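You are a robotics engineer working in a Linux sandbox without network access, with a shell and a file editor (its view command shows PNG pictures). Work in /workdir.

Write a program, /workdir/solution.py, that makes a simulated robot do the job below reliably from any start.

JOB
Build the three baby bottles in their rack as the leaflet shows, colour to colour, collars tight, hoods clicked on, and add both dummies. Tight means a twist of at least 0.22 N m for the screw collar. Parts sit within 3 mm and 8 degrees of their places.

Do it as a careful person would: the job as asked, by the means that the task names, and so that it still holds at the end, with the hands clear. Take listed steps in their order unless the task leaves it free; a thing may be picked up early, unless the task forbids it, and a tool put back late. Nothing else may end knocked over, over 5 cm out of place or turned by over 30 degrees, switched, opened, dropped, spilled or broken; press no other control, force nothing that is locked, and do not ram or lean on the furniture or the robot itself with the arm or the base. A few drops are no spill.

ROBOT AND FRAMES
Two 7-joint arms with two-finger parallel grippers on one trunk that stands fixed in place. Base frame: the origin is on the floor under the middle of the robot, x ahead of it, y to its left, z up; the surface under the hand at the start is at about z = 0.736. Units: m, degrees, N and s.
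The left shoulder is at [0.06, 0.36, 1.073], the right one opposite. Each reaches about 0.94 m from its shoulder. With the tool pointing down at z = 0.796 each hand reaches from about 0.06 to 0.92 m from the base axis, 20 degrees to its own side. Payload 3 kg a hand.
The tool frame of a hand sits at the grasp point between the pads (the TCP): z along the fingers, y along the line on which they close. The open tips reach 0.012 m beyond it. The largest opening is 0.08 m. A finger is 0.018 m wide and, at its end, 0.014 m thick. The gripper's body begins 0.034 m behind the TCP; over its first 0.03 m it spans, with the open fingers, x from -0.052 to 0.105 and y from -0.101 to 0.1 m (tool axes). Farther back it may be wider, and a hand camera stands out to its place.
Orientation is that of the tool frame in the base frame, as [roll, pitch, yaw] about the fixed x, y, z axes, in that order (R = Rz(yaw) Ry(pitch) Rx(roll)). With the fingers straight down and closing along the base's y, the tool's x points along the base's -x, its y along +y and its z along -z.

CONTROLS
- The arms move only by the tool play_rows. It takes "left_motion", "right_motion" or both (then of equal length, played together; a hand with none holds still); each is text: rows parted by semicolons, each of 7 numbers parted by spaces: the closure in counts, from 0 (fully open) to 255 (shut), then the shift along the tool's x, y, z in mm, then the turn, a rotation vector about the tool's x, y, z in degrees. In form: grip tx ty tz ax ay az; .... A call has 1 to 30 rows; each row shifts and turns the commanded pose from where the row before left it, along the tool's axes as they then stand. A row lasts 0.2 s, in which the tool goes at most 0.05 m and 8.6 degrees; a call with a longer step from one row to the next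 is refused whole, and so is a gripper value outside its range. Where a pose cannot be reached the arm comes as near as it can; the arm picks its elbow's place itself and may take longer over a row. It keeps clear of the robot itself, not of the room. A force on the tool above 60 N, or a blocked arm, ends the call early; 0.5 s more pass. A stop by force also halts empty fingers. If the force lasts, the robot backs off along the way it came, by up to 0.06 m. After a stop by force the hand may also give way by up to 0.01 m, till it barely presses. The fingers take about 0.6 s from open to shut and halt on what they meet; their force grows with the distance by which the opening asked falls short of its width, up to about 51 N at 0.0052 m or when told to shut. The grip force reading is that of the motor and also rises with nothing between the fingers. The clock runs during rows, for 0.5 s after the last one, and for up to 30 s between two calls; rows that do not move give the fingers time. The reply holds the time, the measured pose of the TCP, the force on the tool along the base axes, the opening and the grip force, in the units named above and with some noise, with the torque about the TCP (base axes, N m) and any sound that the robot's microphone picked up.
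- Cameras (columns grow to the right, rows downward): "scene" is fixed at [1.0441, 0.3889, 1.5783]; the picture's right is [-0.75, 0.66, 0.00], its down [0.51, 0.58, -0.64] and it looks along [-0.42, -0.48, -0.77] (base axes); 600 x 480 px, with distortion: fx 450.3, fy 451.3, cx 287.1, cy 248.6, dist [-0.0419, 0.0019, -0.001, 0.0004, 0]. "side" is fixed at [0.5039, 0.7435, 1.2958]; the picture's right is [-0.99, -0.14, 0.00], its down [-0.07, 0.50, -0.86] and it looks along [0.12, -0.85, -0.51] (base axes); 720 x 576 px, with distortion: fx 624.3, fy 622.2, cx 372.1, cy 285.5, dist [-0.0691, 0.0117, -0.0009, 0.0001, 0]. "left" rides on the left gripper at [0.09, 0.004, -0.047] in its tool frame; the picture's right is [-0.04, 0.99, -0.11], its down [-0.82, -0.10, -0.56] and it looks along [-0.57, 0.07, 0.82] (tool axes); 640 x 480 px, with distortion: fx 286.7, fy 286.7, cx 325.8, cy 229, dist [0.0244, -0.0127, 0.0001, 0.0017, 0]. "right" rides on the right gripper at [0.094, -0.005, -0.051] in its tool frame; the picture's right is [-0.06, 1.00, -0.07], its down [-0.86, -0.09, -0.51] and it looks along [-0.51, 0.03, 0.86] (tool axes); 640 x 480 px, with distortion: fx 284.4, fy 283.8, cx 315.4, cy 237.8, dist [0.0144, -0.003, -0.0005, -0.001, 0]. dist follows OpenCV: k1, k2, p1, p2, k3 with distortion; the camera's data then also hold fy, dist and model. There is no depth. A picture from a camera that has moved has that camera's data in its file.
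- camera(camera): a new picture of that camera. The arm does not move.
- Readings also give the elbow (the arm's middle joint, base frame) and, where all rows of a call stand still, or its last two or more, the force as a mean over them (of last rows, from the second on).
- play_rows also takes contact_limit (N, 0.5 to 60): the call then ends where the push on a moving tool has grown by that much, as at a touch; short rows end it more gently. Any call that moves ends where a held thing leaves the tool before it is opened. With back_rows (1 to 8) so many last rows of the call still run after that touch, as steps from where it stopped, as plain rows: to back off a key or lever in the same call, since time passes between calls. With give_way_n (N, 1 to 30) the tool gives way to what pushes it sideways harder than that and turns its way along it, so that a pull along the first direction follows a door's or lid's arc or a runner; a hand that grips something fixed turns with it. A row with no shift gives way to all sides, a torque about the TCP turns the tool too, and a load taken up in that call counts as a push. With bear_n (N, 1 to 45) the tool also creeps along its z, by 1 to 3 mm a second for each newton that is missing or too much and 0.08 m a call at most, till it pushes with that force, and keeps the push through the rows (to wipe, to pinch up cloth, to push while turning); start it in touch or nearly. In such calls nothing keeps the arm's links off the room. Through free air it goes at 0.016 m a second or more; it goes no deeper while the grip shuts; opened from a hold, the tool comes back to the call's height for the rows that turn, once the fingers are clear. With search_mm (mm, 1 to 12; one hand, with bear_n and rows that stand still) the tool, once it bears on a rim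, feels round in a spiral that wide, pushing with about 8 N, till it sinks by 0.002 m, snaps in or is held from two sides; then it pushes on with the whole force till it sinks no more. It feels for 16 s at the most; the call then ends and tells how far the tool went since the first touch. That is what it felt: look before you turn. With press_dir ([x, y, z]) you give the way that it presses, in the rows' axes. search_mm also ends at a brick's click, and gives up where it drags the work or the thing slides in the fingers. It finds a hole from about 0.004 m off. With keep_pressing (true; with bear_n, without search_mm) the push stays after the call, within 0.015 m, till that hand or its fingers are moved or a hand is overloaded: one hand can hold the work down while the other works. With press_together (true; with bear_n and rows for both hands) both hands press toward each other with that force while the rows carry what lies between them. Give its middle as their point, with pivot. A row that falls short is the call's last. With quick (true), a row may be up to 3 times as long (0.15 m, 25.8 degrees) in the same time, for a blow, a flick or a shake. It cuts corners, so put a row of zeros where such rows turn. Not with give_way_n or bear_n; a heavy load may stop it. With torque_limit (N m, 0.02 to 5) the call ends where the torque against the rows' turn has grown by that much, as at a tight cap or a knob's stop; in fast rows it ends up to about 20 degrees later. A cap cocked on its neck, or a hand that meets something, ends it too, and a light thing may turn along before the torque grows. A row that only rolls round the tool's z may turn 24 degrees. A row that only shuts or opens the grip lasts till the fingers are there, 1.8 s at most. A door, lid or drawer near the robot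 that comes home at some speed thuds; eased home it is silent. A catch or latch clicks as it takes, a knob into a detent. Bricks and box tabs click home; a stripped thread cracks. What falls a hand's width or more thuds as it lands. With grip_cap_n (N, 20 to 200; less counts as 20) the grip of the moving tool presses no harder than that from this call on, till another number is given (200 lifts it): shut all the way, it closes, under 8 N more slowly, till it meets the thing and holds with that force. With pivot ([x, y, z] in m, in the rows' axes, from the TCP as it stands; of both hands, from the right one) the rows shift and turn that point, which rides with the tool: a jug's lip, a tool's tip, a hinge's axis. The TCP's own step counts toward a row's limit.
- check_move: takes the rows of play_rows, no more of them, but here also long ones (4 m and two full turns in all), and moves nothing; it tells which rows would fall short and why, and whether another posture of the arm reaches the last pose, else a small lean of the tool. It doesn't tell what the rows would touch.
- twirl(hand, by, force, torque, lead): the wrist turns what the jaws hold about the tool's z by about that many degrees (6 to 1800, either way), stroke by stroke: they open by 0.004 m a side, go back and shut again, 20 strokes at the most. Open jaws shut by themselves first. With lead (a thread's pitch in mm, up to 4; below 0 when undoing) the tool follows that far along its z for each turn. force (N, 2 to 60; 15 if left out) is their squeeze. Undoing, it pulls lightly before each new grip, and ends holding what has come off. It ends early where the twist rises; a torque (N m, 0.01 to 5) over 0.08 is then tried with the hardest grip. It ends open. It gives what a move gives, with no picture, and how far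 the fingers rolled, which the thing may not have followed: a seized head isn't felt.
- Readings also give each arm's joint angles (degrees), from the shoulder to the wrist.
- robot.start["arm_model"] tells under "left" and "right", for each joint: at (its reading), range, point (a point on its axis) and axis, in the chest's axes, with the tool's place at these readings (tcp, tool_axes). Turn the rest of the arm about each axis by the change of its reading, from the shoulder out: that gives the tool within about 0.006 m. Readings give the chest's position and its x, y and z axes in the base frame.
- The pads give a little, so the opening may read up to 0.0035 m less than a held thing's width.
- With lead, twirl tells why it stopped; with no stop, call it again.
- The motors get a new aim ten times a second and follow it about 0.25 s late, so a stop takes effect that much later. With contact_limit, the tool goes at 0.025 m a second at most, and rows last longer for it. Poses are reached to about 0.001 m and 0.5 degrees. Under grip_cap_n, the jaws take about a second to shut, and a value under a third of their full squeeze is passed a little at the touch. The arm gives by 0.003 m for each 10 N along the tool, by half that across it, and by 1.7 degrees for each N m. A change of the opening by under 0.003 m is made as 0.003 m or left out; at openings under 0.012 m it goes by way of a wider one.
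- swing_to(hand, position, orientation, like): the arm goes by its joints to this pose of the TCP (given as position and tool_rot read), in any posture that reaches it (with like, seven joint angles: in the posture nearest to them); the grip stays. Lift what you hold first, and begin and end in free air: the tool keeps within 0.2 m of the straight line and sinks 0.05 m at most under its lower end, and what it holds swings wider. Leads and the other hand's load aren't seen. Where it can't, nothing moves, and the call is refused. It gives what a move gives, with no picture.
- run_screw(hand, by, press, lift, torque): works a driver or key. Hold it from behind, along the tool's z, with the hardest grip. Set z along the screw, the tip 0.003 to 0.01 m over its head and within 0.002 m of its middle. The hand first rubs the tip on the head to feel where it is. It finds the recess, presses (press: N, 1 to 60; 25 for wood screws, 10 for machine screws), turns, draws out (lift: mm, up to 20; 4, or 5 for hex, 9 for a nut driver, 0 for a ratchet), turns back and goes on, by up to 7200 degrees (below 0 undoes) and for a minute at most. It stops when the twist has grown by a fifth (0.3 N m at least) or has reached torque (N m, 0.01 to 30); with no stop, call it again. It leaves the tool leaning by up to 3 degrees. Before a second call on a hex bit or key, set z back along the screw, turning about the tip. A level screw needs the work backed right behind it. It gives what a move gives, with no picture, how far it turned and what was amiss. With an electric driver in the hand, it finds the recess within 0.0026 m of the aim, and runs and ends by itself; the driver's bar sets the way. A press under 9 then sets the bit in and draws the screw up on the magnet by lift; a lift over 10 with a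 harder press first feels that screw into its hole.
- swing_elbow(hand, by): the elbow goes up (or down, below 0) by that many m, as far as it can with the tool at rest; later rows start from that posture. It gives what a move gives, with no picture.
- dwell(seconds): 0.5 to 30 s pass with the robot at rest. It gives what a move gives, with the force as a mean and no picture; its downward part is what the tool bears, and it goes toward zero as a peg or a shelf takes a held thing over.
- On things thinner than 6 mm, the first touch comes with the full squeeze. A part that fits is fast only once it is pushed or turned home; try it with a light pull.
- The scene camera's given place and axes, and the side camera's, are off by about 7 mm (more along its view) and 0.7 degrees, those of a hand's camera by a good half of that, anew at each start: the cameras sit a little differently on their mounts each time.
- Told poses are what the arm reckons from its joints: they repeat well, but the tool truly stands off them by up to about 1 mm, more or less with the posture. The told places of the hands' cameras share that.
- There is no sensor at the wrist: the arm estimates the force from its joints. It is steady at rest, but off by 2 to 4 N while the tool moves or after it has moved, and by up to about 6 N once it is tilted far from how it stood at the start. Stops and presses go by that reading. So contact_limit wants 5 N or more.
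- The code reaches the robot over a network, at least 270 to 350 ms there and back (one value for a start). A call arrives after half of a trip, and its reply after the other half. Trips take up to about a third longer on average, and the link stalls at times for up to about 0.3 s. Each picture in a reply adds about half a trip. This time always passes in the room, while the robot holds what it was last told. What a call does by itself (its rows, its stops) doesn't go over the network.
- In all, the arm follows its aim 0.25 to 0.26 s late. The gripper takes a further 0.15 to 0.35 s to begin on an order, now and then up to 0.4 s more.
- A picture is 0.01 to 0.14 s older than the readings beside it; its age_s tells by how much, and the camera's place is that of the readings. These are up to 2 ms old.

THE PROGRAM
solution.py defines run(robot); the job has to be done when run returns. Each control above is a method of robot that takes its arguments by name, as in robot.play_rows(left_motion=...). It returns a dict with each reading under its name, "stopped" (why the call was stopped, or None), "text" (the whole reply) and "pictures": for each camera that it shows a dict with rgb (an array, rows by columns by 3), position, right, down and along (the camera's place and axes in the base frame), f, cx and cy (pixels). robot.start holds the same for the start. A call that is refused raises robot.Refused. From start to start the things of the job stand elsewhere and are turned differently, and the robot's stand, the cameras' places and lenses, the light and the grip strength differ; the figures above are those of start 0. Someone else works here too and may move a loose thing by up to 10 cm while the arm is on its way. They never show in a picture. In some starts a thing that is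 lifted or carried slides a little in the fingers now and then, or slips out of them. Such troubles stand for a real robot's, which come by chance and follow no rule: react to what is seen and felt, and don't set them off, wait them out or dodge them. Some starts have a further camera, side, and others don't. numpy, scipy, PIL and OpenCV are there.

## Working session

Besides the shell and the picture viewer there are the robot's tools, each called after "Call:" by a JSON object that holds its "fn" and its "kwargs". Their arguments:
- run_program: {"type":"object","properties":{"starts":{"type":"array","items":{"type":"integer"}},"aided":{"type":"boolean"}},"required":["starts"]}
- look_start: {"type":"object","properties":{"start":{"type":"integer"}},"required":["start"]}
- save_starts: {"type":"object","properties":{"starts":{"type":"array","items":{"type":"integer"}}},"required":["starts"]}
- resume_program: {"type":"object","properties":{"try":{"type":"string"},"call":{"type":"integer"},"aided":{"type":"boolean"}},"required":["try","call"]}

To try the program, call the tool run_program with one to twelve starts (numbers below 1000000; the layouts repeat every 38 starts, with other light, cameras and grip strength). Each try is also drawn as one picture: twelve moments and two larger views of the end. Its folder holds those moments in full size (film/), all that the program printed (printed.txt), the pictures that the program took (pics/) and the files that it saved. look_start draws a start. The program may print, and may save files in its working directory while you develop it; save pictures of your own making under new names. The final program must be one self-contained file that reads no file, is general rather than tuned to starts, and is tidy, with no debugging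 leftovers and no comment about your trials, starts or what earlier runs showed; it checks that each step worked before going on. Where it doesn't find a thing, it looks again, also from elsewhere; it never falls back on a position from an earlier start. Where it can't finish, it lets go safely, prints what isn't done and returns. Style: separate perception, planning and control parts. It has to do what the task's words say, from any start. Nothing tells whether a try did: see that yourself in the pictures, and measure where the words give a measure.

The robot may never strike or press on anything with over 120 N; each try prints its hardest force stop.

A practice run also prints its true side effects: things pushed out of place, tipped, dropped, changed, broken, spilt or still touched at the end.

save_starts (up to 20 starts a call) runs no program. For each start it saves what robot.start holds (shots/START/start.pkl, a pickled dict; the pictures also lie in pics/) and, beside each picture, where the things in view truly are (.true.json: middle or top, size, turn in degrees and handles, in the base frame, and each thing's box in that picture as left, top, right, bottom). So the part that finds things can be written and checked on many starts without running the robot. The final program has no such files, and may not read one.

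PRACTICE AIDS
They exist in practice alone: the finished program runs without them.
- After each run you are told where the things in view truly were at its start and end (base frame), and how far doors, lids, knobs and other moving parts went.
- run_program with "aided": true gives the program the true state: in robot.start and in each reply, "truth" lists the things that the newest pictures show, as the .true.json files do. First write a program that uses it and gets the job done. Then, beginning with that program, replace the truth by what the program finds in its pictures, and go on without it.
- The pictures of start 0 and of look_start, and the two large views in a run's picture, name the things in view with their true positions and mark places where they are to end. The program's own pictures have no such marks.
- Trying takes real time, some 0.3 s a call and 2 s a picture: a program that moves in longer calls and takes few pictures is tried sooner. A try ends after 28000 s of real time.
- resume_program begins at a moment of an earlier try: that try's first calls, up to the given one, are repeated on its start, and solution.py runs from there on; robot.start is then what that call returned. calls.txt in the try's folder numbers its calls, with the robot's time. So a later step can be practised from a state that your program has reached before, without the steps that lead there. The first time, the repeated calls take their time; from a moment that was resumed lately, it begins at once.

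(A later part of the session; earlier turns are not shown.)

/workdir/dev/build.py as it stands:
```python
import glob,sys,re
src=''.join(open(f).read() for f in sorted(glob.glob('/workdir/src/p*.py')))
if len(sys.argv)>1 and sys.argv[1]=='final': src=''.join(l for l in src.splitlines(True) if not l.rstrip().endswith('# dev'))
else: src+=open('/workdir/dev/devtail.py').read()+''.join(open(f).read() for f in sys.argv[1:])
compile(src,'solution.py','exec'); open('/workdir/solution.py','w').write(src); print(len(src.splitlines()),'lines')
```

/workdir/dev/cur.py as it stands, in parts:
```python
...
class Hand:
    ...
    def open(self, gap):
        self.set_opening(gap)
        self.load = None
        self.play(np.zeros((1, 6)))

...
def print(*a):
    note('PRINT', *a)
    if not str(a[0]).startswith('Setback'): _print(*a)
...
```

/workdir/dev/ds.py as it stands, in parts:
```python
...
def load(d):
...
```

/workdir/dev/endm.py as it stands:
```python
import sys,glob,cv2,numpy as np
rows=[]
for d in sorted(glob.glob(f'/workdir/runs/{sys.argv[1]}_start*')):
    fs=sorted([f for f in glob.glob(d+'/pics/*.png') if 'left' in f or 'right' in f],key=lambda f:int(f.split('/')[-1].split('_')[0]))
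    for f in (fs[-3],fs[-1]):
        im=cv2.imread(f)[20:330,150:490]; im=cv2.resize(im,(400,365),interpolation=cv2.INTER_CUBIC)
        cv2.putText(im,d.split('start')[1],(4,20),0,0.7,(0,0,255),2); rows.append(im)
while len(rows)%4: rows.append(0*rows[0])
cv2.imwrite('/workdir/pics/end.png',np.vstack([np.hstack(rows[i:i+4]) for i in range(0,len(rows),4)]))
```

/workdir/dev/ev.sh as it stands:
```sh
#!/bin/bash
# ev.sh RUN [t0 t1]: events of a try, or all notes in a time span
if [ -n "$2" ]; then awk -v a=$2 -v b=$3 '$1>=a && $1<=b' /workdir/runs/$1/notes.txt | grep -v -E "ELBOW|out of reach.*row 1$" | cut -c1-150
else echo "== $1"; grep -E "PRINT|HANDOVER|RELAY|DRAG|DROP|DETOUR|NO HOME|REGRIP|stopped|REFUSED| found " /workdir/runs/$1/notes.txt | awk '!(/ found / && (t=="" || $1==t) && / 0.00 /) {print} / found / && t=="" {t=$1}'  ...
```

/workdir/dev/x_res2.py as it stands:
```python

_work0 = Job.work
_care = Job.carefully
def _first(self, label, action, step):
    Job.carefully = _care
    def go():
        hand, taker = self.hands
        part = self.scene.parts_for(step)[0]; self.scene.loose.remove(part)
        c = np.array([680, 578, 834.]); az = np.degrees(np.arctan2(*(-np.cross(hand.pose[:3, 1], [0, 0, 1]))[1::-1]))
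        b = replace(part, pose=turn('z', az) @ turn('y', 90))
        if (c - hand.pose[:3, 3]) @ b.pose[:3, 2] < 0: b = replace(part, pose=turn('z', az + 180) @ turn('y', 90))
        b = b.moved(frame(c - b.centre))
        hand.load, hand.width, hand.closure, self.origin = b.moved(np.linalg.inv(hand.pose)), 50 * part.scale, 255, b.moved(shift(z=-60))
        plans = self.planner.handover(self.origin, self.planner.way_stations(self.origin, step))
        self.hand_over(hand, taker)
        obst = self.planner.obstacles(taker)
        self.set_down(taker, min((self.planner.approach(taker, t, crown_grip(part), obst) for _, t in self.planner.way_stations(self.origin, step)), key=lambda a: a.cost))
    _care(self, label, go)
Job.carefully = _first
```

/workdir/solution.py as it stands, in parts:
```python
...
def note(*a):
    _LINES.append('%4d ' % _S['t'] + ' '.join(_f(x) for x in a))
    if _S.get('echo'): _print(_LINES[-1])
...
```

```bash
cd /workdir/dev; python3 build.py x_res.py x_res2.py; cat x_drop.py; echo ------; cat x_topple.py
```

```text
2244 lines

# ---- dev only: practice drops ----
_KINDS = ("bottle", "vent", "teat", "collar", "hood", "dummy")
_insert, _play = Job.insert, Hand.play
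def _insert2(job, plan, step):
    if 'rng' not in _S:
        _S['rng'] = rng = np.random.default_rng(int(job.scene.rack.centre[0]))
        _S['victims'] = [job.scene.steps[3 * i + rng.integers(3 if i < 5 else 2)] for i, k in enumerate(_KINDS)]
    if step in _S['victims']:
        _S['victims'].remove(step); _S['drop'] = _S['rng'].uniform(0.2, 0.98)
    return _insert(job, plan, step)
def _play2(hand, steps, **options):
    if not (_S.get('drop') and hand.load and len(steps) > 2): return _play(hand, steps, **options)
    k = int(_S.pop('drop') * len(steps)); steps = list(steps[:k + 4]) + [np.zeros(6)] * 4
    wide = int(255 * (1 - (hand.width + 16 + 12 * (hand.load.kind == 'teat')) / 80))
    rows = [" ".join([str(255 if i < k else wide), *(f"{v:.3f}" for v in s)]) for i, s in enumerate(steps)]
    if len(rows) > 30: hand.call(hand.robot.play_rows, **{f"{hand.side}_motion": "; ".join(rows[:-30][:30])})
    hand.call(hand.robot.play_rows, **{f"{hand.side}_motion": "; ".join(rows[-30:])})
    note('DROP', hand.load.name, hand.pose[:3, 3], k)
    _play(hand, [np.append(np.array([0, 0, 30]) @ hand.pose[:3, :3], np.zeros(3))]); hand.close(22)
    return False
Job.insert, Hand.play = _insert2, _play2
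------

# ---- dev only: topple parts and stand them up again ----
def _topple(job, step, rng):
    parts = [p for p in job.scene.parts_for(step) if tilt_of(p.pose) < 1]
    plan = job.planner.to_seat(parts, step)
    if not plan: return
    job.pick(plan); hand = plan.hand
    place = job.planner.free_places(hand.load, 6)[rng.integers(6)]
    poses = frame(place.centre + [0, 0, 110]) @ turn("z", np.arange(0, 360, 15)) @ DOWN @ turn("y", rng.uniform(45, 65))
    ok = np.flatnonzero(job.planner.costs(hand, poses, 80, 30, job.planner.obstacles(hand)) < 12)
    job.travel(hand, poses[rng.choice(ok)] if len(ok) else hand.arm.drawn_in(frame(place.centre + [0, 0, 150]) @ DOWN))
    note('DROP', hand.load.name, hand.pose[:3, 3])
    hand.open(80); hand.rise(40)
    job.scene.update(job.look_at(place.centre))
    if job.scene.missing(): job.scene.update(job.survey(0))
def _work(job):
    job.get_bearings(); rng = np.random.default_rng(int(job.scene.rack.centre[0]))
    for i in _ORDER:
        step = job.scene.steps[i]
        job.carefully('topple', _topple, job, step, rng)
        for _ in range(3):
            fallen = [p for p in job.scene.parts_for(step) if tilt_of(p.pose) > 1]
            if fallen: job.carefully(step.label, job.relay, fallen, step)
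        print(step.kind, 'MISSING' * bool(job.scene.missing()), [round(tilt_of(p.pose)) for p in job.scene.parts_for(step)])
    for s in job.scene.steps: s.done = True
_ORDER = (12, 9, 6, 3, 15, 0, 10, 13, 7)
Job.work = _work
```

Call:
{"fn": "resume_program", "kwargs": {"try": "040_start153", "call": 75, "aided": true}}

```text
start 153: the program ran to its end; ended at 432 s after 116 calls; force stops 0; side effects: none; picture: runs/047_start153/film.png
truly, at the start (base frame, m): bottle rack middle [0.543, 0.139, 0.767], turned -89.0 degrees; baby bottle middle [0.57, 0.574, 0.802], turned -175.0 degrees; air vent middle [0.513, -0.043, 0.78], turned -136.0 degrees; bottle teat middle [0.591, 0.448, 0.768], turned 180.0 degrees; baby bottle middle [0.52, 0.387, 0.802], turned -171.0 degrees; air vent middle [0.512, -0.243, 0.78], turned 34.0 degrees; bottle teat middle [0.367, 0.388, 0.768], turned -162.0 degrees; baby bottle middle [0.671, 0.513, 0.802], turned -7.0 degrees; air vent middle [0.772, -0.308, 0.78], turned -13.0 degrees; bottle teat middle [0.571, 0.319, 0.768], turned -142.0 degrees; baby dummy middle [0.421, -0.29, 0.771], turned 90.0 degrees; baby dummy middle [0.544, -0.16, 0.771], turned -102.0 degrees; screw collar middle [0.407, 0.13, 0.762], turned 133.0 degrees; bottle hood middle [0.554, -0.385, 0.769], turned 169.0 degrees; screw collar middle [0.46, -0.167, 0.762], turned -110.0 degrees; bottle hood middle [0.434, 0.253, 0.769], turned -48.0 degrees
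truly, at the end (base frame, m): bottle rack middle [0.543, 0.139, 0.767], turned -89.0 degrees; baby bottle middle [0.562, 0.228, 0.809], turned -46.0 degrees; air vent middle [0.513, -0.043, 0.78], turned -136.0 degrees; bottle teat middle [0.591, 0.448, 0.768], turned 180.0 degrees; baby bottle middle [0.564, 0.138, 0.809], turned 169.0 degrees; air vent middle [0.512, -0.243, 0.78], turned 34.0 degrees; bottle teat middle [0.367, 0.388, 0.768], turned -162.0 degrees; baby bottle middle [0.565, 0.051, 0.809], turned -47.0 degrees; air vent middle [0.772, -0.308, 0.78], turned -13.0 degrees; bottle teat middle [0.571, 0.319, 0.768], turned -142.0 degrees; baby dummy middle [0.421, -0.29, 0.771], turned 90.0 degrees; baby dummy middle [0.544, -0.16, 0.771], turned -102.0 degrees; screw collar middle [0.407, 0.13, 0.762], turned 133.0 degrees; bottle hood middle [0.554, -0.385, 0.769], turned 169.0 degrees; screw collar middle [0.46, -0.167, 0.762], turned -110.0 degrees; bottle hood middle [0.434, 0.253, 0.769], turned -48.0 degrees
Not done: the vent at the blue ring; the vent at the green ring; the vent at the yellow ring; the teat at the blue ring; the teat at the green ring; the teat at the yellow ring; the collar at the blue ring; the collar at the green ring; the collar at the yellow ring; the hood at the blue ring; the hood at the green ring; the hood at the yellow ring; dummy 1; dummy 2.
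setbacks 2 twists
```

```bash
cd /workdir/dev; head -12 ../runs/047_start153/notes.txt | cut -c1-170; ./ev.sh 047_start153; cp -r ../src src_047; python3 build.py x_topple.py
```

```text
   0  held blue bottle [-0.8 -0.5 1.4] [-0.3 0.8] 0.57 true[-0.5 0.8 -1.6] t90
   0  meet [420.0 70.0 1080.4] [-0.4 -0.9 -0.1] [0.2 0.5 -0.8] [12.0 -0.6 0.0 137.8 77.0 95.0 41.6] [47.6 -25.0 0.0 143.3 18.3 29.7 -25.6]
 197    >> None left hand out of reach, approached as far as the arm can: row 1
 197  ELBOW [13.6 33.5 -32.8 119.8 90.2 26.3 99.5] [8.1 31.9 -26.7 119.7 88.0 23.3 99.6]
 207  met [21.7 -0.5 -9.7 137.8 77.0 95.1 41.6] [62.0 -34.6 -14.9 142.9 1.0 37.7 -13.1]
 207  offered [0.6 -0.6 -0.1] [-0.1 -0.2 -0.1] 0.44 true[0.7 1.8 -0.2] t34
 217  taken 0.76 32.8 34.6 [0.2 -2.1 1.5] [-2.8 -0.4 -2.5] 47.2
 229    >> stopped in row 9 (right hand): the held thing left the tool; the commanded pose is now the measured  heard: thud
 231 PRINT Setback with the bottle at the blue ring: the part slipped out of the fingers.
 234    >> None right hand out of reach, approached as far as the arm can: row 1
 234  ELBOW [53.3 34.5 -28.2 82.3 17.1 67.4 -38.3] [44.3 32.4 -16.0 82.6 9.6 66.4 -34.3]
 245    >> None right hand out of reach, approached as far as the arm can: row 1
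== 047_start153
 229    >> stop 9 (right hand): the held thing left the tool
 231 ! bottle blue: the part slipped out of the fingers.
 249 found blue bottle [643.0 137.4 774.4] 90.5 0.60 lies true[0.0 -1.4 -0.4] t90
 249 HANDOVER bottle right 29.0 -90 90.5
 376 ! bottle yellow: the part is not where it was.
 396 found yellow bottle [680.0 501.2 803.0] 0.00 0.65 stands true[-0.0 -0.2 -1.0] t0
 431 PRINT Not done: the vent blue; the vent at the green ring; the vent at the yellow ring; the teat at the blue ring; 
2235 lines
```

```bash
cd /workdir/dev; python3 build.py final; cd ..; grep -c "note(\|# dev\|truth" solution.py; awk 'length>120' solution.py | wc -l; cp solution.py dev/final_048.py
```

```text
2099 lines
0
0
```

Call:
{"fn": "run_program", "kwargs": {"starts": [160,161,162,163,164,165,166,167,168,169], "aided": false}}

```text
start 160: the program ran to its end; ended at 1048 s after 559 calls; force stops 0; side effects: none; picture: runs/048_start160/film.png
truly, at the start (base frame, m): bottle rack middle [0.516, 0.013, 0.761], turned -22.0 degrees; baby bottle middle [0.468, 0.357, 0.796], turned 77.0 degrees; air vent middle [0.711, -0.284, 0.774], turned -124.0 degrees; bottle teat middle [0.589, 0.359, 0.762], turned -108.0 degrees; baby bottle middle [0.732, 0.122, 0.796], turned 48.0 degrees; air vent middle [0.511, -0.166, 0.774], turned -128.0 degrees; bottle teat middle [0.733, 0.413, 0.762], turned -49.0 degrees; baby bottle middle [0.686, 0.293, 0.796], turned -170.0 degrees; air vent middle [0.697, -0.022, 0.774], turned 163.0 degrees; bottle teat middle [0.65, 0.136, 0.762], turned -45.0 degrees; baby dummy middle [0.653, -0.501, 0.765], turned 9.0 degrees; baby dummy middle [0.456, -0.454, 0.765], turned 88.0 degrees; screw collar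 middle [0.416, -0.378, 0.756], turned -171.0 degrees; bottle hood middle [0.517, -0.372, 0.763], turned 179.0 degrees; screw collar middle [0.5, -0.234, 0.756], turned 5.0 degrees; bottle hood middle [0.431, -0.18, 0.763], turned 165.0 degrees
truly, at the end (base frame, m): bottle rack middle [0.517, 0.014, 0.761], turned -22.0 degrees; baby bottle middle [0.442, 0.068, 0.803], turned 126.0 degrees; air vent middle [0.525, 0.035, 0.841], turned -20.0 degrees; bottle teat middle [0.609, 0.001, 0.879], turned -50.0 degrees; baby bottle middle [0.525, 0.034, 0.803], turned 127.0 degrees; air vent middle [0.608, 0.001, 0.841], turned -33.0 degrees; bottle teat middle [0.525, 0.035, 0.879], turned -29.0 degrees; baby bottle middle [0.609, 0.0, 0.803], turned -114.0 degrees; air vent middle [0.442, 0.068, 0.841], turned -22.0 degrees; bottle teat middle [0.442, 0.068, 0.879], turned 78.0 degrees; baby dummy middle [0.463, 0.0, 0.775], turned 20.0 degrees; baby dummy middle [0.546, -0.034, 0.775], turned -12.0 degrees; screw collar middle [0.442, 0.068, 0.857], turned -82.0 degrees; bottle hood middle [0.442, 0.068, 0.883], turned -112.0 degrees; screw collar middle [0.525, 0.034, 0.857], turned -22.0 degrees; bottle hood middle [0.525, 0.034, 0.883], turned 175.0 degrees
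All three bottles are built and both dummies are in.

start 161: the program ran to its end; ended at 1586 s after 717 calls; force stops 0; side effects: none; picture: runs/048_start161/film.png
truly, at the start (base frame, m): bottle rack middle [0.598, 0.054, 0.766], turned -95.0 degrees; baby bottle middle [0.634, 0.43, 0.799], turned -35.0 degrees; air vent middle [0.586, -0.328, 0.778], turned -177.0 degrees; bottle teat middle [0.644, 0.313, 0.767], turned -136.0 degrees; baby bottle middle [0.719, 0.181, 0.799], turned 164.0 degrees; air vent middle [0.698, -0.46, 0.778], turned -6.0 degrees; bottle teat middle [0.855, 0.401, 0.767], turned -118.0 degrees; baby bottle middle [0.537, 0.277, 0.799], turned -104.0 degrees; air vent middle [0.745, 0.025, 0.778], turned -36.0 degrees; bottle teat middle [0.398, 0.389, 0.767], turned 137.0 degrees; baby dummy middle [0.852, -0.339, 0.769], turned -178.0 degrees; baby dummy middle [0.719, -0.284, 0.774], turned 94.0 degrees; screw collar middle [0.482, -0.027, 0.761], turned 87.0 degrees; bottle hood middle [0.644, -0.319, 0.768], turned 177.0 degrees; screw collar middle [0.514, -0.119, 0.761], turned -51.0 degrees; bottle hood middle [0.629, -0.107, 0.768], turned 87.0 degrees
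truly, at the end (base frame, m): bottle rack middle [0.601, 0.054, 0.766], turned -96.0 degrees; baby bottle middle [0.63, 0.136, 0.806], turned -21.0 degrees; air vent middle [0.63, 0.136, 0.841], turned -89.0 degrees; bottle teat middle [0.63, 0.136, 0.876], turned -110.0 degrees; baby bottle middle [0.62, 0.052, 0.806], turned -165.0 degrees; air vent middle [0.62, 0.052, 0.841], turned -12.0 degrees; bottle teat middle [0.62, 0.052, 0.876], turned -88.0 degrees; baby bottle middle [0.612, -0.032, 0.806], turned -93.0 degrees; air vent middle [0.612, -0.032, 0.841], turned -160.0 degrees; bottle teat middle [0.612, -0.032, 0.876], turned 109.0 degrees; baby dummy middle [0.575, 0.1, 0.779], turned 151.0 degrees; baby dummy middle [0.565, 0.015, 0.779], turned 84.0 degrees; screw collar middle [0.63, 0.136, 0.856], turned -27.0 degrees; bottle hood middle [0.63, 0.136, 0.88], turned -163.0 degrees; screw collar middle [0.62, 0.052, 0.856], turned 164.0 degrees; bottle hood middle [0.62, 0.052, 0.88], turned 67.0 degrees
Setback with the vent at the blue ring: the fingers missed the part.
Setback with the vent at the green ring: the part slipped out of the fingers.
Setback with the vent at the yellow ring: the part slipped out of the fingers.
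All three bottles are built and both dummies are in.

start 162: the program ran to its end; ended at 1128 s after 570 calls; force stops 0; side effects: none; picture: runs/048_start162/film.png
truly, at the start (base frame, m): bottle rack middle [0.593, -0.122, 0.749], turned -99.0 degrees; baby bottle middle [0.738, 0.193, 0.781], turned -150.0 degrees; air vent middle [0.486, -0.414, 0.76], turned 91.0 degrees; bottle teat middle [0.715, -0.069, 0.749], turned 130.0 degrees; baby bottle middle [0.788, 0.28, 0.781], turned -176.0 degrees; air vent middle [0.74, -0.326, 0.76], turned 48.0 degrees; bottle teat middle [0.507, 0.398, 0.749], turned 30.0 degrees; baby bottle middle [0.596, 0.195, 0.781], turned 160.0 degrees; air vent middle [0.541, -0.319, 0.743], turned -98.0 degrees; bottle teat middle [0.521, 0.194, 0.749], turned -92.0 degrees; baby dummy middle [0.685, -0.454, 0.752], turned 116.0 degrees; baby dummy middle [0.361, -0.486, 0.752], turned -103.0 degrees; screw collar middle [0.402, -0.408, 0.744], turned -82.0 degrees; bottle hood middle [0.387, -0.259, 0.751], turned -46.0 degrees; screw collar middle [0.704, -0.536, 0.744], turned 95.0 degrees; bottle hood middle [0.396, -0.109, 0.751], turned -17.0 degrees
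truly, at the end (base frame, m): bottle rack middle [0.597, -0.122, 0.749], turned -100.0 degrees; baby bottle middle [0.63, -0.044, 0.788], turned -103.0 degrees; air vent middle [0.617, -0.126, 0.823], turned -142.0 degrees; bottle teat middle [0.63, -0.044, 0.858], turned -65.0 degrees; baby bottle middle [0.617, -0.126, 0.788], turned -129.0 degrees; air vent middle [0.63, -0.044, 0.823], turned 162.0 degrees; bottle teat middle [0.602, -0.21, 0.858], turned -40.0 degrees; baby bottle middle [0.602, -0.209, 0.788], turned -158.0 degrees; air vent middle [0.602, -0.21, 0.823], turned 152.0 degrees; bottle teat middle [0.617, -0.126, 0.858], turned -60.0 degrees; baby dummy middle [0.573, -0.076, 0.761], turned 86.0 degrees; baby dummy middle [0.56, -0.159, 0.761], turned 68.0 degrees; screw collar middle [0.63, -0.044, 0.838], turned -126.0 degrees; bottle hood middle [0.63, -0.044, 0.862], turned -26.0 degrees; screw collar middle [0.617, -0.126, 0.838], turned -17.0 degrees; bottle hood middle [0.617, -0.126, 0.862], turned 34.0 degrees
All three bottles are built and both dummies are in.

start 163: the program ran to its end; ended at 1169 s after 595 calls; force stops 0; side effects: none; picture: runs/048_start163/film.png
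truly, at the start (base frame, m): bottle rack middle [0.612, 0.015, 0.766], turned -80.0 degrees; baby bottle middle [0.562, 0.404, 0.804], turned -171.0 degrees; air vent middle [0.445, -0.022, 0.779], turned -20.0 degrees; bottle teat middle [0.675, 0.207, 0.767], turned -151.0 degrees; baby bottle middle [0.736, 0.059, 0.804], turned 45.0 degrees; air vent middle [0.384, -0.121, 0.779], turned 84.0 degrees; bottle teat middle [0.66, -0.53, 0.767], turned 93.0 degrees; baby bottle middle [0.508, 0.298, 0.804], turned -3.0 degrees; air vent middle [0.712, -0.247, 0.779], turned 6.0 degrees; bottle teat middle [0.525, -0.276, 0.767], turned -16.0 degrees; baby dummy middle [0.791, -0.429, 0.77], turned -26.0 degrees; baby dummy middle [0.443, -0.338, 0.77], turned 46.0 degrees; screw collar middle [0.737, -0.016, 0.76], turned 176.0 degrees; bottle hood middle [0.422, -0.251, 0.768], turned 25.0 degrees; screw collar middle [0.477, -0.433, 0.76], turned 54.0 degrees; bottle hood middle [0.453, -0.126, 0.768], turned 141.0 degrees
truly, at the end (base frame, m): bottle rack middle [0.612, 0.015, 0.766], turned -81.0 degrees; baby bottle middle [0.619, 0.115, 0.811], turned -16.0 degrees; air vent middle [0.635, 0.019, 0.852], turned -179.0 degrees; bottle teat middle [0.635, 0.018, 0.892], turned 68.0 degrees; baby bottle middle [0.635, 0.018, 0.811], turned -133.0 degrees; air vent middle [0.619, 0.115, 0.852], turned -46.0 degrees; bottle teat middle [0.619, 0.115, 0.892], turned -22.0 degrees; baby bottle middle [0.651, -0.077, 0.811], turned 156.0 degrees; air vent middle [0.65, -0.077, 0.852], turned -140.0 degrees; bottle teat middle [0.65, -0.077, 0.892], turned -136.0 degrees; baby dummy middle [0.569, 0.057, 0.78], turned -36.0 degrees; baby dummy middle [0.584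, -0.039, 0.78], turned -123.0 degrees; screw collar middle [0.619, 0.115, 0.869], turned -82.0 degrees; bottle hood middle [0.619, 0.115, 0.897], turned 45.0 degrees; screw collar middle [0.635, 0.018, 0.869], turned 96.0 degrees; bottle hood middle [0.635, 0.018, 0.897], turned -179.0 degrees
All three bottles are built and both dummies are in.

start 164: the program ran to its end; ended at 1183 s after 605 calls; force stops 0; side effects: none; picture: runs/048_start164/film.png
truly, at the start (base frame, m): bottle rack middle [0.544, 0.103, 0.762], turned -88.0 degrees; baby bottle middle [0.48, 0.295, 0.795], turned 116.0 degrees; air vent middle [0.834, -0.204, 0.774], turned -2.0 degrees; bottle teat middle [0.603, 0.276, 0.763], turned 118.0 degrees; baby bottle middle [0.679, 0.346, 0.795], turned -138.0 degrees; air vent middle [0.635, -0.315, 0.779], turned -37.0 degrees; bottle teat middle [0.506, 0.461, 0.763], turned -151.0 degrees; baby bottle middle [0.401, 0.367, 0.795], turned -87.0 degrees; air vent middle [0.38, -0.043, 0.774], turned -28.0 degrees; bottle teat middle [0.678, 0.149, 0.763], turned -145.0 degrees; baby dummy middle [0.483, -0.33, 0.765], turned 47.0 degrees; baby dummy middle [0.704, -0.128, 0.765], turned -116.0 degrees; screw collar middle [0.533, -0.239, 0.757], turned -85.0 degrees; bottle hood middle [0.356, -0.157, 0.764], turned -29.0 degrees; screw collar middle [0.457, -0.223, 0.757], turned 44.0 degrees; bottle hood middle [0.52, -0.099, 0.764], turned -53.0 degrees
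truly, at the end (base frame, m): bottle rack middle [0.554, 0.106, 0.762], turned -93.0 degrees; baby bottle middle [0.578, 0.19, 0.802], turned -88.0 degrees; air vent middle [0.569, 0.021, 0.837], turned 165.0 degrees; bottle teat middle [0.577, 0.19, 0.872], turned -62.0 degrees; baby bottle middle [0.574, 0.106, 0.802], turned -31.0 degrees; air vent middle [0.574, 0.106, 0.837], turned 131.0 degrees; bottle teat middle [0.574, 0.106, 0.872], turned -97.0 degrees; baby bottle middle [0.569, 0.02, 0.802], turned -11.0 degrees; air vent middle [0.577, 0.19, 0.837], turned 155.0 degrees; bottle teat middle [0.569, 0.02, 0.872], turned -28.0 degrees; baby dummy middle [0.525, 0.15, 0.775], turned -103.0 degrees; baby dummy middle [0.521, 0.066, 0.775], turned -83.0 degrees; screw collar middle [0.578, 0.19, 0.851], turned -145.0 degrees; bottle hood middle [0.578, 0.19, 0.875], turned 11.0 degrees; screw collar middle [0.574, 0.106, 0.852], turned -40.0 degrees; bottle hood middle [0.574, 0.106, 0.876], turned -34.0 degrees
Setback with the bottle at the blue ring: the part slipped out of the fingers.
Setback with the hood at the yellow ring: the part is not where it was.
All three bottles are built and both dummies are in.

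start 165: the program ran to its end; ended at 1152 s after 568 calls; force stops 0; side effects: none; picture: runs/048_start165/film.png
truly, at the start (base frame, m): bottle rack middle [0.567, -0.142, 0.757], turned -80.0 degrees; baby bottle middle [0.427, -0.008, 0.792], turned -96.0 degrees; air vent middle [0.369, -0.258, 0.769], turned -146.0 degrees; bottle teat middle [0.698, 0.03, 0.757], turned 123.0 degrees; baby bottle middle [0.467, 0.165, 0.792], turned -107.0 degrees; air vent middle [0.575, -0.434, 0.777], turned 90.0 degrees; bottle teat middle [0.752, -0.091, 0.757], turned 75.0 degrees; baby bottle middle [0.7, 0.305, 0.792], turned 109.0 degrees; air vent middle [0.664, -0.614, 0.769], turned -144.0 degrees; bottle teat middle [0.797, 0.137, 0.757], turned 177.0 degrees; baby dummy middle [0.7, -0.466, 0.76], turned 109.0 degrees; baby dummy middle [0.501, -0.615, 0.755], turned -61.0 degrees; screw collar middle [0.707, -0.373, 0.751], turned -41.0 degrees; bottle hood middle [0.381, -0.393, 0.759], turned 162.0 degrees; screw collar middle [0.405, -0.16, 0.751], turned -66.0 degrees; bottle hood middle [0.348, -0.544, 0.759], turned 150.0 degrees
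truly, at the end (base frame, m): bottle rack middle [0.568, -0.141, 0.757], turned -80.0 degrees; baby bottle middle [0.574, -0.049, 0.798], turned 130.0 degrees; air vent middle [0.59, -0.138, 0.836], turned 99.0 degrees; bottle teat middle [0.59, -0.138, 0.873], turned -36.0 degrees; baby bottle middle [0.589, -0.138, 0.798], turned 107.0 degrees; air vent middle [0.574, -0.048, 0.836], turned -4.0 degrees; bottle teat middle [0.574, -0.048, 0.873], turned -1.0 degrees; baby bottle middle [0.604, -0.226, 0.798], turned -49.0 degrees; air vent middle [0.604, -0.226, 0.836], turned 68.0 degrees; bottle teat middle [0.604, -0.226, 0.873], turned 42.0 degrees; baby dummy middle [0.528, -0.102, 0.77], turned 99.0 degrees; baby dummy middle [0.543, -0.192, 0.77], turned 3.0 degrees; screw collar middle [0.574, -0.049, 0.852], turned -75.0 degrees; bottle hood middle [0.574, -0.049, 0.877], turned -156.0 degrees; screw collar middle [0.589, -0.138, 0.852], turned -64.0 degrees; bottle hood middle [0.589, -0.138, 0.877], turned -120.0 degrees
Setback with the vent at the blue ring: the part is not where it was.
All three bottles are built and both dummies are in.

start 166: the program ran to its end; ended at 1032 s after 521 calls; force stops 0; side effects: none; picture: runs/048_start166/film.png
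truly, at the start (base frame, m): bottle rack middle [0.593, -0.027, 0.762], turned -103.0 degrees; baby bottle middle [0.505, 0.258, 0.796], turned 178.0 degrees; air vent middle [0.506, -0.005, 0.774], turned 27.0 degrees; bottle teat middle [0.702, 0.426, 0.763], turned 163.0 degrees; baby bottle middle [0.73, 0.185, 0.796], turned 41.0 degrees; air vent middle [0.465, -0.397, 0.774], turned -141.0 degrees; bottle teat middle [0.671, 0.116, 0.763], turned -99.0 degrees; baby bottle middle [0.737, 0.268, 0.796], turned 93.0 degrees; air vent middle [0.685, -0.369, 0.774], turned -126.0 degrees; bottle teat middle [0.39, -0.306, 0.763], turned -46.0 degrees; baby dummy middle [0.401, -0.472, 0.766], turned -8.0 degrees; baby dummy middle [0.39, -0.401, 0.766], turned 24.0 degrees; screw collar middle [0.451, -0.19, 0.757], turned 83.0 degrees; bottle hood middle [0.361, -0.223, 0.764], turned -109.0 degrees; screw collar middle [0.595, 0.183, 0.757], turned -37.0 degrees; bottle hood middle [0.447, 0.039, 0.764], turned 157.0 degrees
truly, at the end (base frame, m): bottle rack middle [0.594, -0.026, 0.762], turned -103.0 degrees; baby bottle middle [0.634, 0.054, 0.803], turned 31.0 degrees; air vent middle [0.634, 0.055, 0.839], turned -129.0 degrees; bottle teat middle [0.634, 0.055, 0.875], turned -3.0 degrees; baby bottle middle [0.614, -0.03, 0.803], turned -126.0 degrees; air vent middle [0.594, -0.115, 0.839], turned 145.0 degrees; bottle teat middle [0.594, -0.115, 0.875], turned 139.0 degrees; baby bottle middle [0.594, -0.115, 0.803], turned -68.0 degrees; air vent middle [0.615, -0.03, 0.839], turned 114.0 degrees; bottle teat middle [0.615, -0.03, 0.875], turned -110.0 degrees; baby dummy middle [0.573, 0.024, 0.775], turned -179.0 degrees; baby dummy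 middle [0.553, -0.061, 0.775], turned -156.0 degrees; screw collar middle [0.634, 0.054, 0.855], turned 67.0 degrees; bottle hood middle [0.634, 0.054, 0.879], turned -69.0 degrees; screw collar middle [0.614, -0.03, 0.855], turned -120.0 degrees; bottle hood middle [0.614, -0.03, 0.879], turned 147.0 degrees
All three bottles are built and both dummies are in.

start 167: the program ran to its end; ended at 1197 s after 580 calls; force stops 0; side effects: none; picture: runs/048_start167/film.png
truly, at the start (base frame, m): bottle rack middle [0.579, -0.131, 0.75], turned -101.0 degrees; baby bottle middle [0.545, 0.079, 0.784], turned -94.0 degrees; air vent middle [0.506, -0.661, 0.762], turned -171.0 degrees; bottle teat middle [0.734, 0.32, 0.751], turned -41.0 degrees; baby bottle middle [0.683, -0.243, 0.784], turned 121.0 degrees; air vent middle [0.683, -0.378, 0.762], turned 64.0 degrees; bottle teat middle [0.649, 0.131, 0.751], turned -165.0 degrees; baby bottle middle [0.726, 0.157, 0.784], turned -97.0 degrees; air vent middle [0.472, -0.474, 0.762], turned 175.0 degrees; bottle teat middle [0.72, -0.048, 0.751], turned 164.0 degrees; baby dummy middle [0.379, -0.518, 0.753], turned -37.0 degrees; baby dummy middle [0.628, -0.612, 0.746], turned 20.0 degrees; screw collar middle [0.322, -0.35, 0.744], turned 86.0 degrees; bottle hood middle [0.434, -0.619, 0.752], turned -176.0 degrees; screw collar middle [0.526, -0.313, 0.744], turned 149.0 degrees; bottle hood middle [0.409, -0.362, 0.752], turned 43.0 degrees
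truly, at the end (base frame, m): bottle rack middle [0.58, -0.131, 0.75], turned -102.0 degrees; baby bottle middle [0.618, -0.048, 0.791], turned 93.0 degrees; air vent middle [0.618, -0.048, 0.828], turned 79.0 degrees; bottle teat middle [0.6, -0.136, 0.865], turned 114.0 degrees; baby bottle middle [0.601, -0.135, 0.791], turned -46.0 degrees; air vent middle [0.6, -0.136, 0.828], turned -89.0 degrees; bottle teat middle [0.618, -0.048, 0.865], turned 11.0 degrees; baby bottle middle [0.583, -0.222, 0.791], turned 55.0 degrees; air vent middle [0.583, -0.223, 0.828], turned 62.0 degrees; bottle teat middle [0.583, -0.223, 0.865], turned 87.0 degrees; baby dummy middle [0.557, -0.08, 0.763], turned 153.0 degrees; baby dummy middle [0.539, -0.168, 0.763], turned 137.0 degrees; screw collar middle [0.618, -0.048, 0.844], turned 30.0 degrees; bottle hood middle [0.618, -0.048, 0.869], turned -86.0 degrees; screw collar middle [0.601, -0.135, 0.844], turned 109.0 degrees; bottle hood middle [0.601, -0.135, 0.869], turned 83.0 degrees
Setback with dummy 2: the part slipped out of the fingers.
All three bottles are built and both dummies are in.

start 168: the program ran to its end; ended at 1183 s after 556 calls; force stops 0; side effects: none; picture: runs/048_start168/film.png
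truly, at the start (base frame, m): bottle rack middle [0.561, 0.145, 0.749], turned 30.0 degrees; baby bottle middle [0.519, 0.342, 0.785], turned -117.0 degrees; air vent middle [0.371, 0.032, 0.762], turned 96.0 degrees; bottle teat middle [0.686, 0.574, 0.75], turned 107.0 degrees; baby bottle middle [0.435, 0.297, 0.785], turned 51.0 degrees; air vent middle [0.555, -0.213, 0.762], turned -48.0 degrees; bottle teat middle [0.407, 0.405, 0.75], turned 167.0 degrees; baby bottle middle [0.55, 0.45, 0.785], turned 173.0 degrees; air vent middle [0.382, -0.023, 0.762], turned -90.0 degrees; bottle teat middle [0.352, 0.238, 0.75], turned -36.0 degrees; baby dummy middle [0.746, -0.139, 0.752], turned -68.0 degrees; baby dummy middle [0.539, -0.093, 0.752], turned -164.0 degrees; screw collar middle [0.433, -0.195, 0.743], turned -28.0 degrees; bottle hood middle [0.407, -0.298, 0.751], turned 143.0 degrees; screw collar middle [0.513, -0.347, 0.743], turned -108.0 degrees; bottle hood middle [0.378, -0.112, 0.751], turned 105.0 degrees
truly, at the end (base frame, m): bottle rack middle [0.562, 0.146, 0.749], turned 30.0 degrees; baby bottle middle [0.47, 0.119, 0.792], turned 30.0 degrees; air vent middle [0.552, 0.165, 0.831], turned -58.0 degrees; bottle teat middle [0.47, 0.119, 0.869], turned -123.0 degrees; baby bottle middle [0.552, 0.165, 0.792], turned -137.0 degrees; air vent middle [0.632, 0.21, 0.831], turned 9.0 degrees; bottle teat middle [0.632, 0.21, 0.869], turned -66.0 degrees; baby bottle middle [0.632, 0.21, 0.792], turned -29.0 degrees; air vent middle [0.47, 0.119, 0.831], turned 110.0 degrees; bottle teat middle [0.552, 0.165, 0.869], turned 132.0 degrees; baby dummy middle [0.539, 0.092, 0.763], turned -8.0 degrees; baby dummy middle [0.619, 0.14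, 0.763], turned 176.0 degrees; screw collar middle [0.47, 0.119, 0.847], turned -8.0 degrees; bottle hood middle [0.47, 0.119, 0.874], turned -177.0 degrees; screw collar middle [0.552, 0.165, 0.847], turned -83.0 degrees; bottle hood middle [0.552, 0.165, 0.874], turned 165.0 degrees
All three bottles are built and both dummies are in.

start 169: the program ran to its end; ended at 1180 s after 615 calls; force stops 0; side effects: none; picture: runs/048_start169/film.png
truly, at the start (base frame, m): bottle rack middle [0.595, 0.178, 0.758], turned -116.0 degrees; baby bottle middle [0.778, 0.251, 0.791], turned -41.0 degrees; air vent middle [0.499, -0.184, 0.77], turned 133.0 degrees; bottle teat middle [0.738, 0.06, 0.759], turned -6.0 degrees; baby bottle middle [0.476, 0.327, 0.791], turned 54.0 degrees; air vent middle [0.801, -0.093, 0.77], turned -41.0 degrees; bottle teat middle [0.517, 0.226, 0.759], turned -134.0 degrees; baby bottle middle [0.538, 0.459, 0.791], turned -76.0 degrees; air vent middle [0.749, 0.109, 0.77], turned -14.0 degrees; bottle teat middle [0.74, 0.536, 0.759], turned -150.0 degrees; baby dummy middle [0.58, -0.034, 0.761], turned 15.0 degrees; baby dummy middle [0.468, -0.277, 0.761], turned -125.0 degrees; screw collar middle [0.334, -0.182, 0.753], turned 92.0 degrees; bottle hood middle [0.789, 0.648, 0.76], turned -70.0 degrees; screw collar middle [0.441, 0.152, 0.753], turned 24.0 degrees; bottle hood middle [0.472, -0.022, 0.76], turned 152.0 degrees
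truly, at the end (base frame, m): bottle rack middle [0.6, 0.179, 0.758], turned -117.0 degrees; baby bottle middle [0.656, 0.246, 0.798], turned 77.0 degrees; air vent middle [0.618, 0.171, 0.833], turned -90.0 degrees; bottle teat middle [0.656, 0.246, 0.868], turned 112.0 degrees; baby bottle middle [0.618, 0.17, 0.798], turned 152.0 degrees; air vent middle [0.579, 0.095, 0.833], turned 144.0 degrees; baby bottle middle [0.579, 0.095, 0.798], turned 9.0 degrees; air vent middle [0.657, 0.246, 0.833], turned 126.0 degrees; bottle teat middle [0.617, 0.171, 0.868], turned -100.0 degrees; baby dummy middle [0.591, 0.231, 0.771], turned 45.0 degrees; baby dummy middle [0.552, 0.156, 0.771], turned 36.0 degrees; screw collar middle [0.656, 0.246, 0.848], turned 57.0 degrees; bottle hood middle [0.656, 0.246, 0.872], turned -100.0 degrees; screw collar middle [0.618, 0.17, 0.848], turned -81.0 degrees; bottle hood middle [0.618, 0.17, 0.872], turned 91.0 degrees; screw collar middle [0.579, 0.095, 0.848], turned 26.0 degrees
All three bottles are built and both dummies are in.
```

```bash
cd /workdir; cmp solution.py runs/048_start160/solution.py && echo "same file as run 048"; sed -i 's/im=cv2.imread(f)\[20:330,150:490\]; im=cv2.resize(im,(400,365),interpolation=cv2.INTER_CUBIC)/im=cv2.imread(f)[0:400,80:560]; im=cv2.resize(im,(400,333),interpolation=cv2.INTER_AREA)/' dev/endm.py; python3 dev/endm.py 048
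```

```text
same file as run 048
```

View /workdir/pics/end.png

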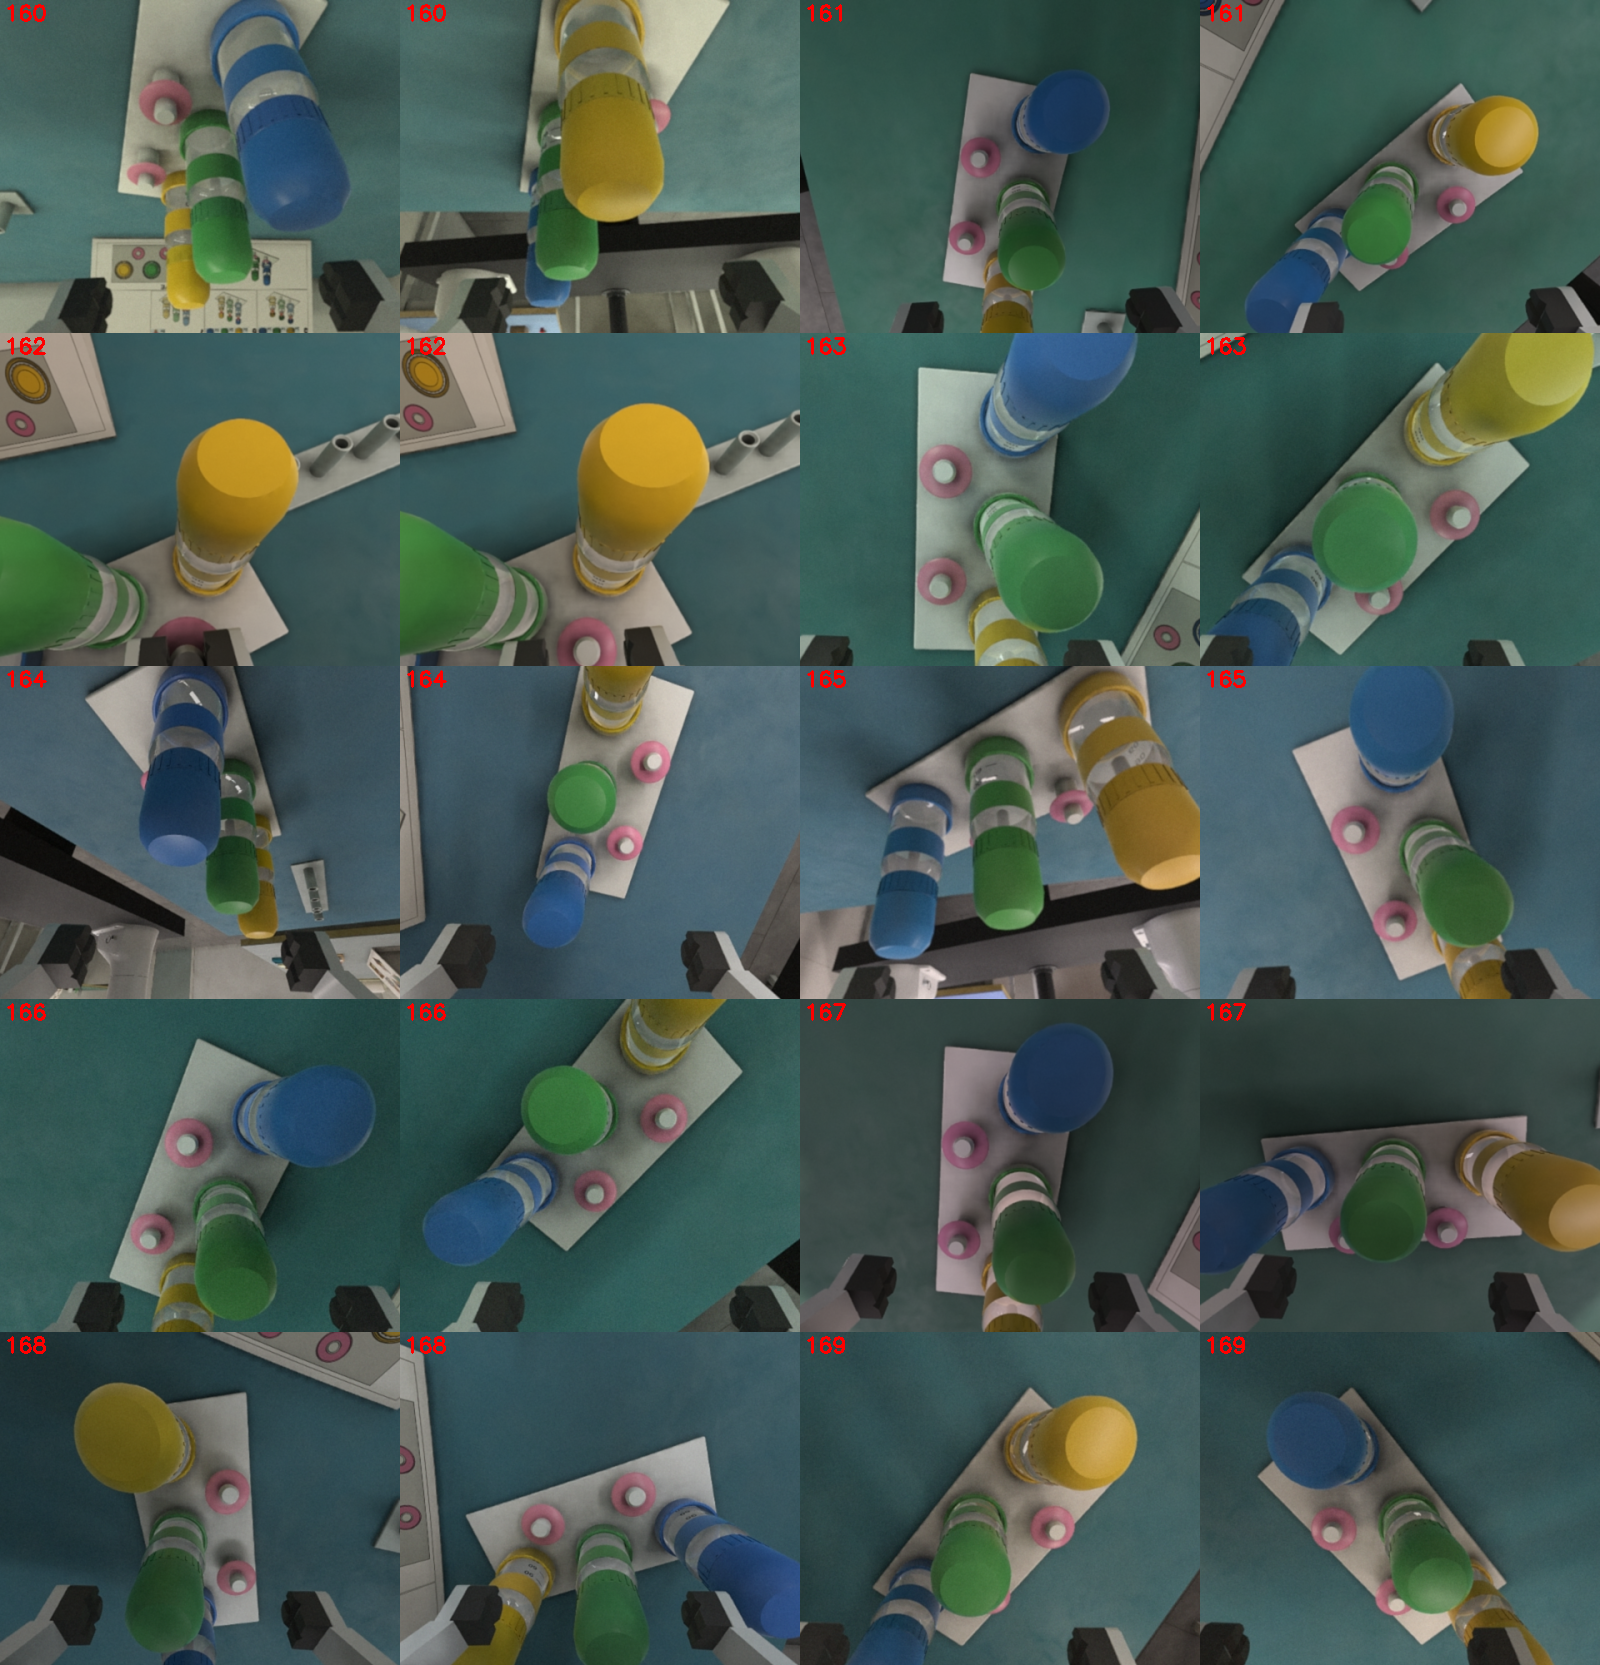

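```bash
cd /workdir; tail -8 runs/048_start162/calls.txt; ls runs/048_start162/pics | sort -n | tail -4; python3 - <<'E'
import cv2,glob,json
im=cv2.imread('/workdir/runs/048_start162/film.png'); f=sorted(glob.glob('/workdir/runs/048_start162/film/*.png'))[-1]
a=cv2.imread(f); cv2.imwrite('/workdir/pics/m.png',cv2.vconcat([cv2.resize(a,(1280,800),interpolation=cv2.INTER_CUBIC),im[600:]]))
f=sorted(glob.glob('/workdir/runs/048_start162/pics/*.json'),key=lambda f:int(f.split('/')[-1].split('_')[0]))[-1]; j=json.load(open(f)); print(f,{k:j[k] for k in ('position','along','right')})
E
```

```text
563 1108.4 s play_rows
564 1109.5 s play_rows
565 1110.5 s play_rows
566 1114.3 s play_rows
567 1115.8 s play_rows
568 1117.6 s play_rows
569 1117.9 s camera
570 1127.4 s play_rows
615_right.json
615_right.png
622_right.json
622_right.png
/workdir/runs/048_start162/pics/622_right.json {'position': [0.5752, -0.165, 0.9338], 'along': [0.257, -0.1918, -0.9473], 'right': [-0.5815, -0.8135, 0.007]}
```

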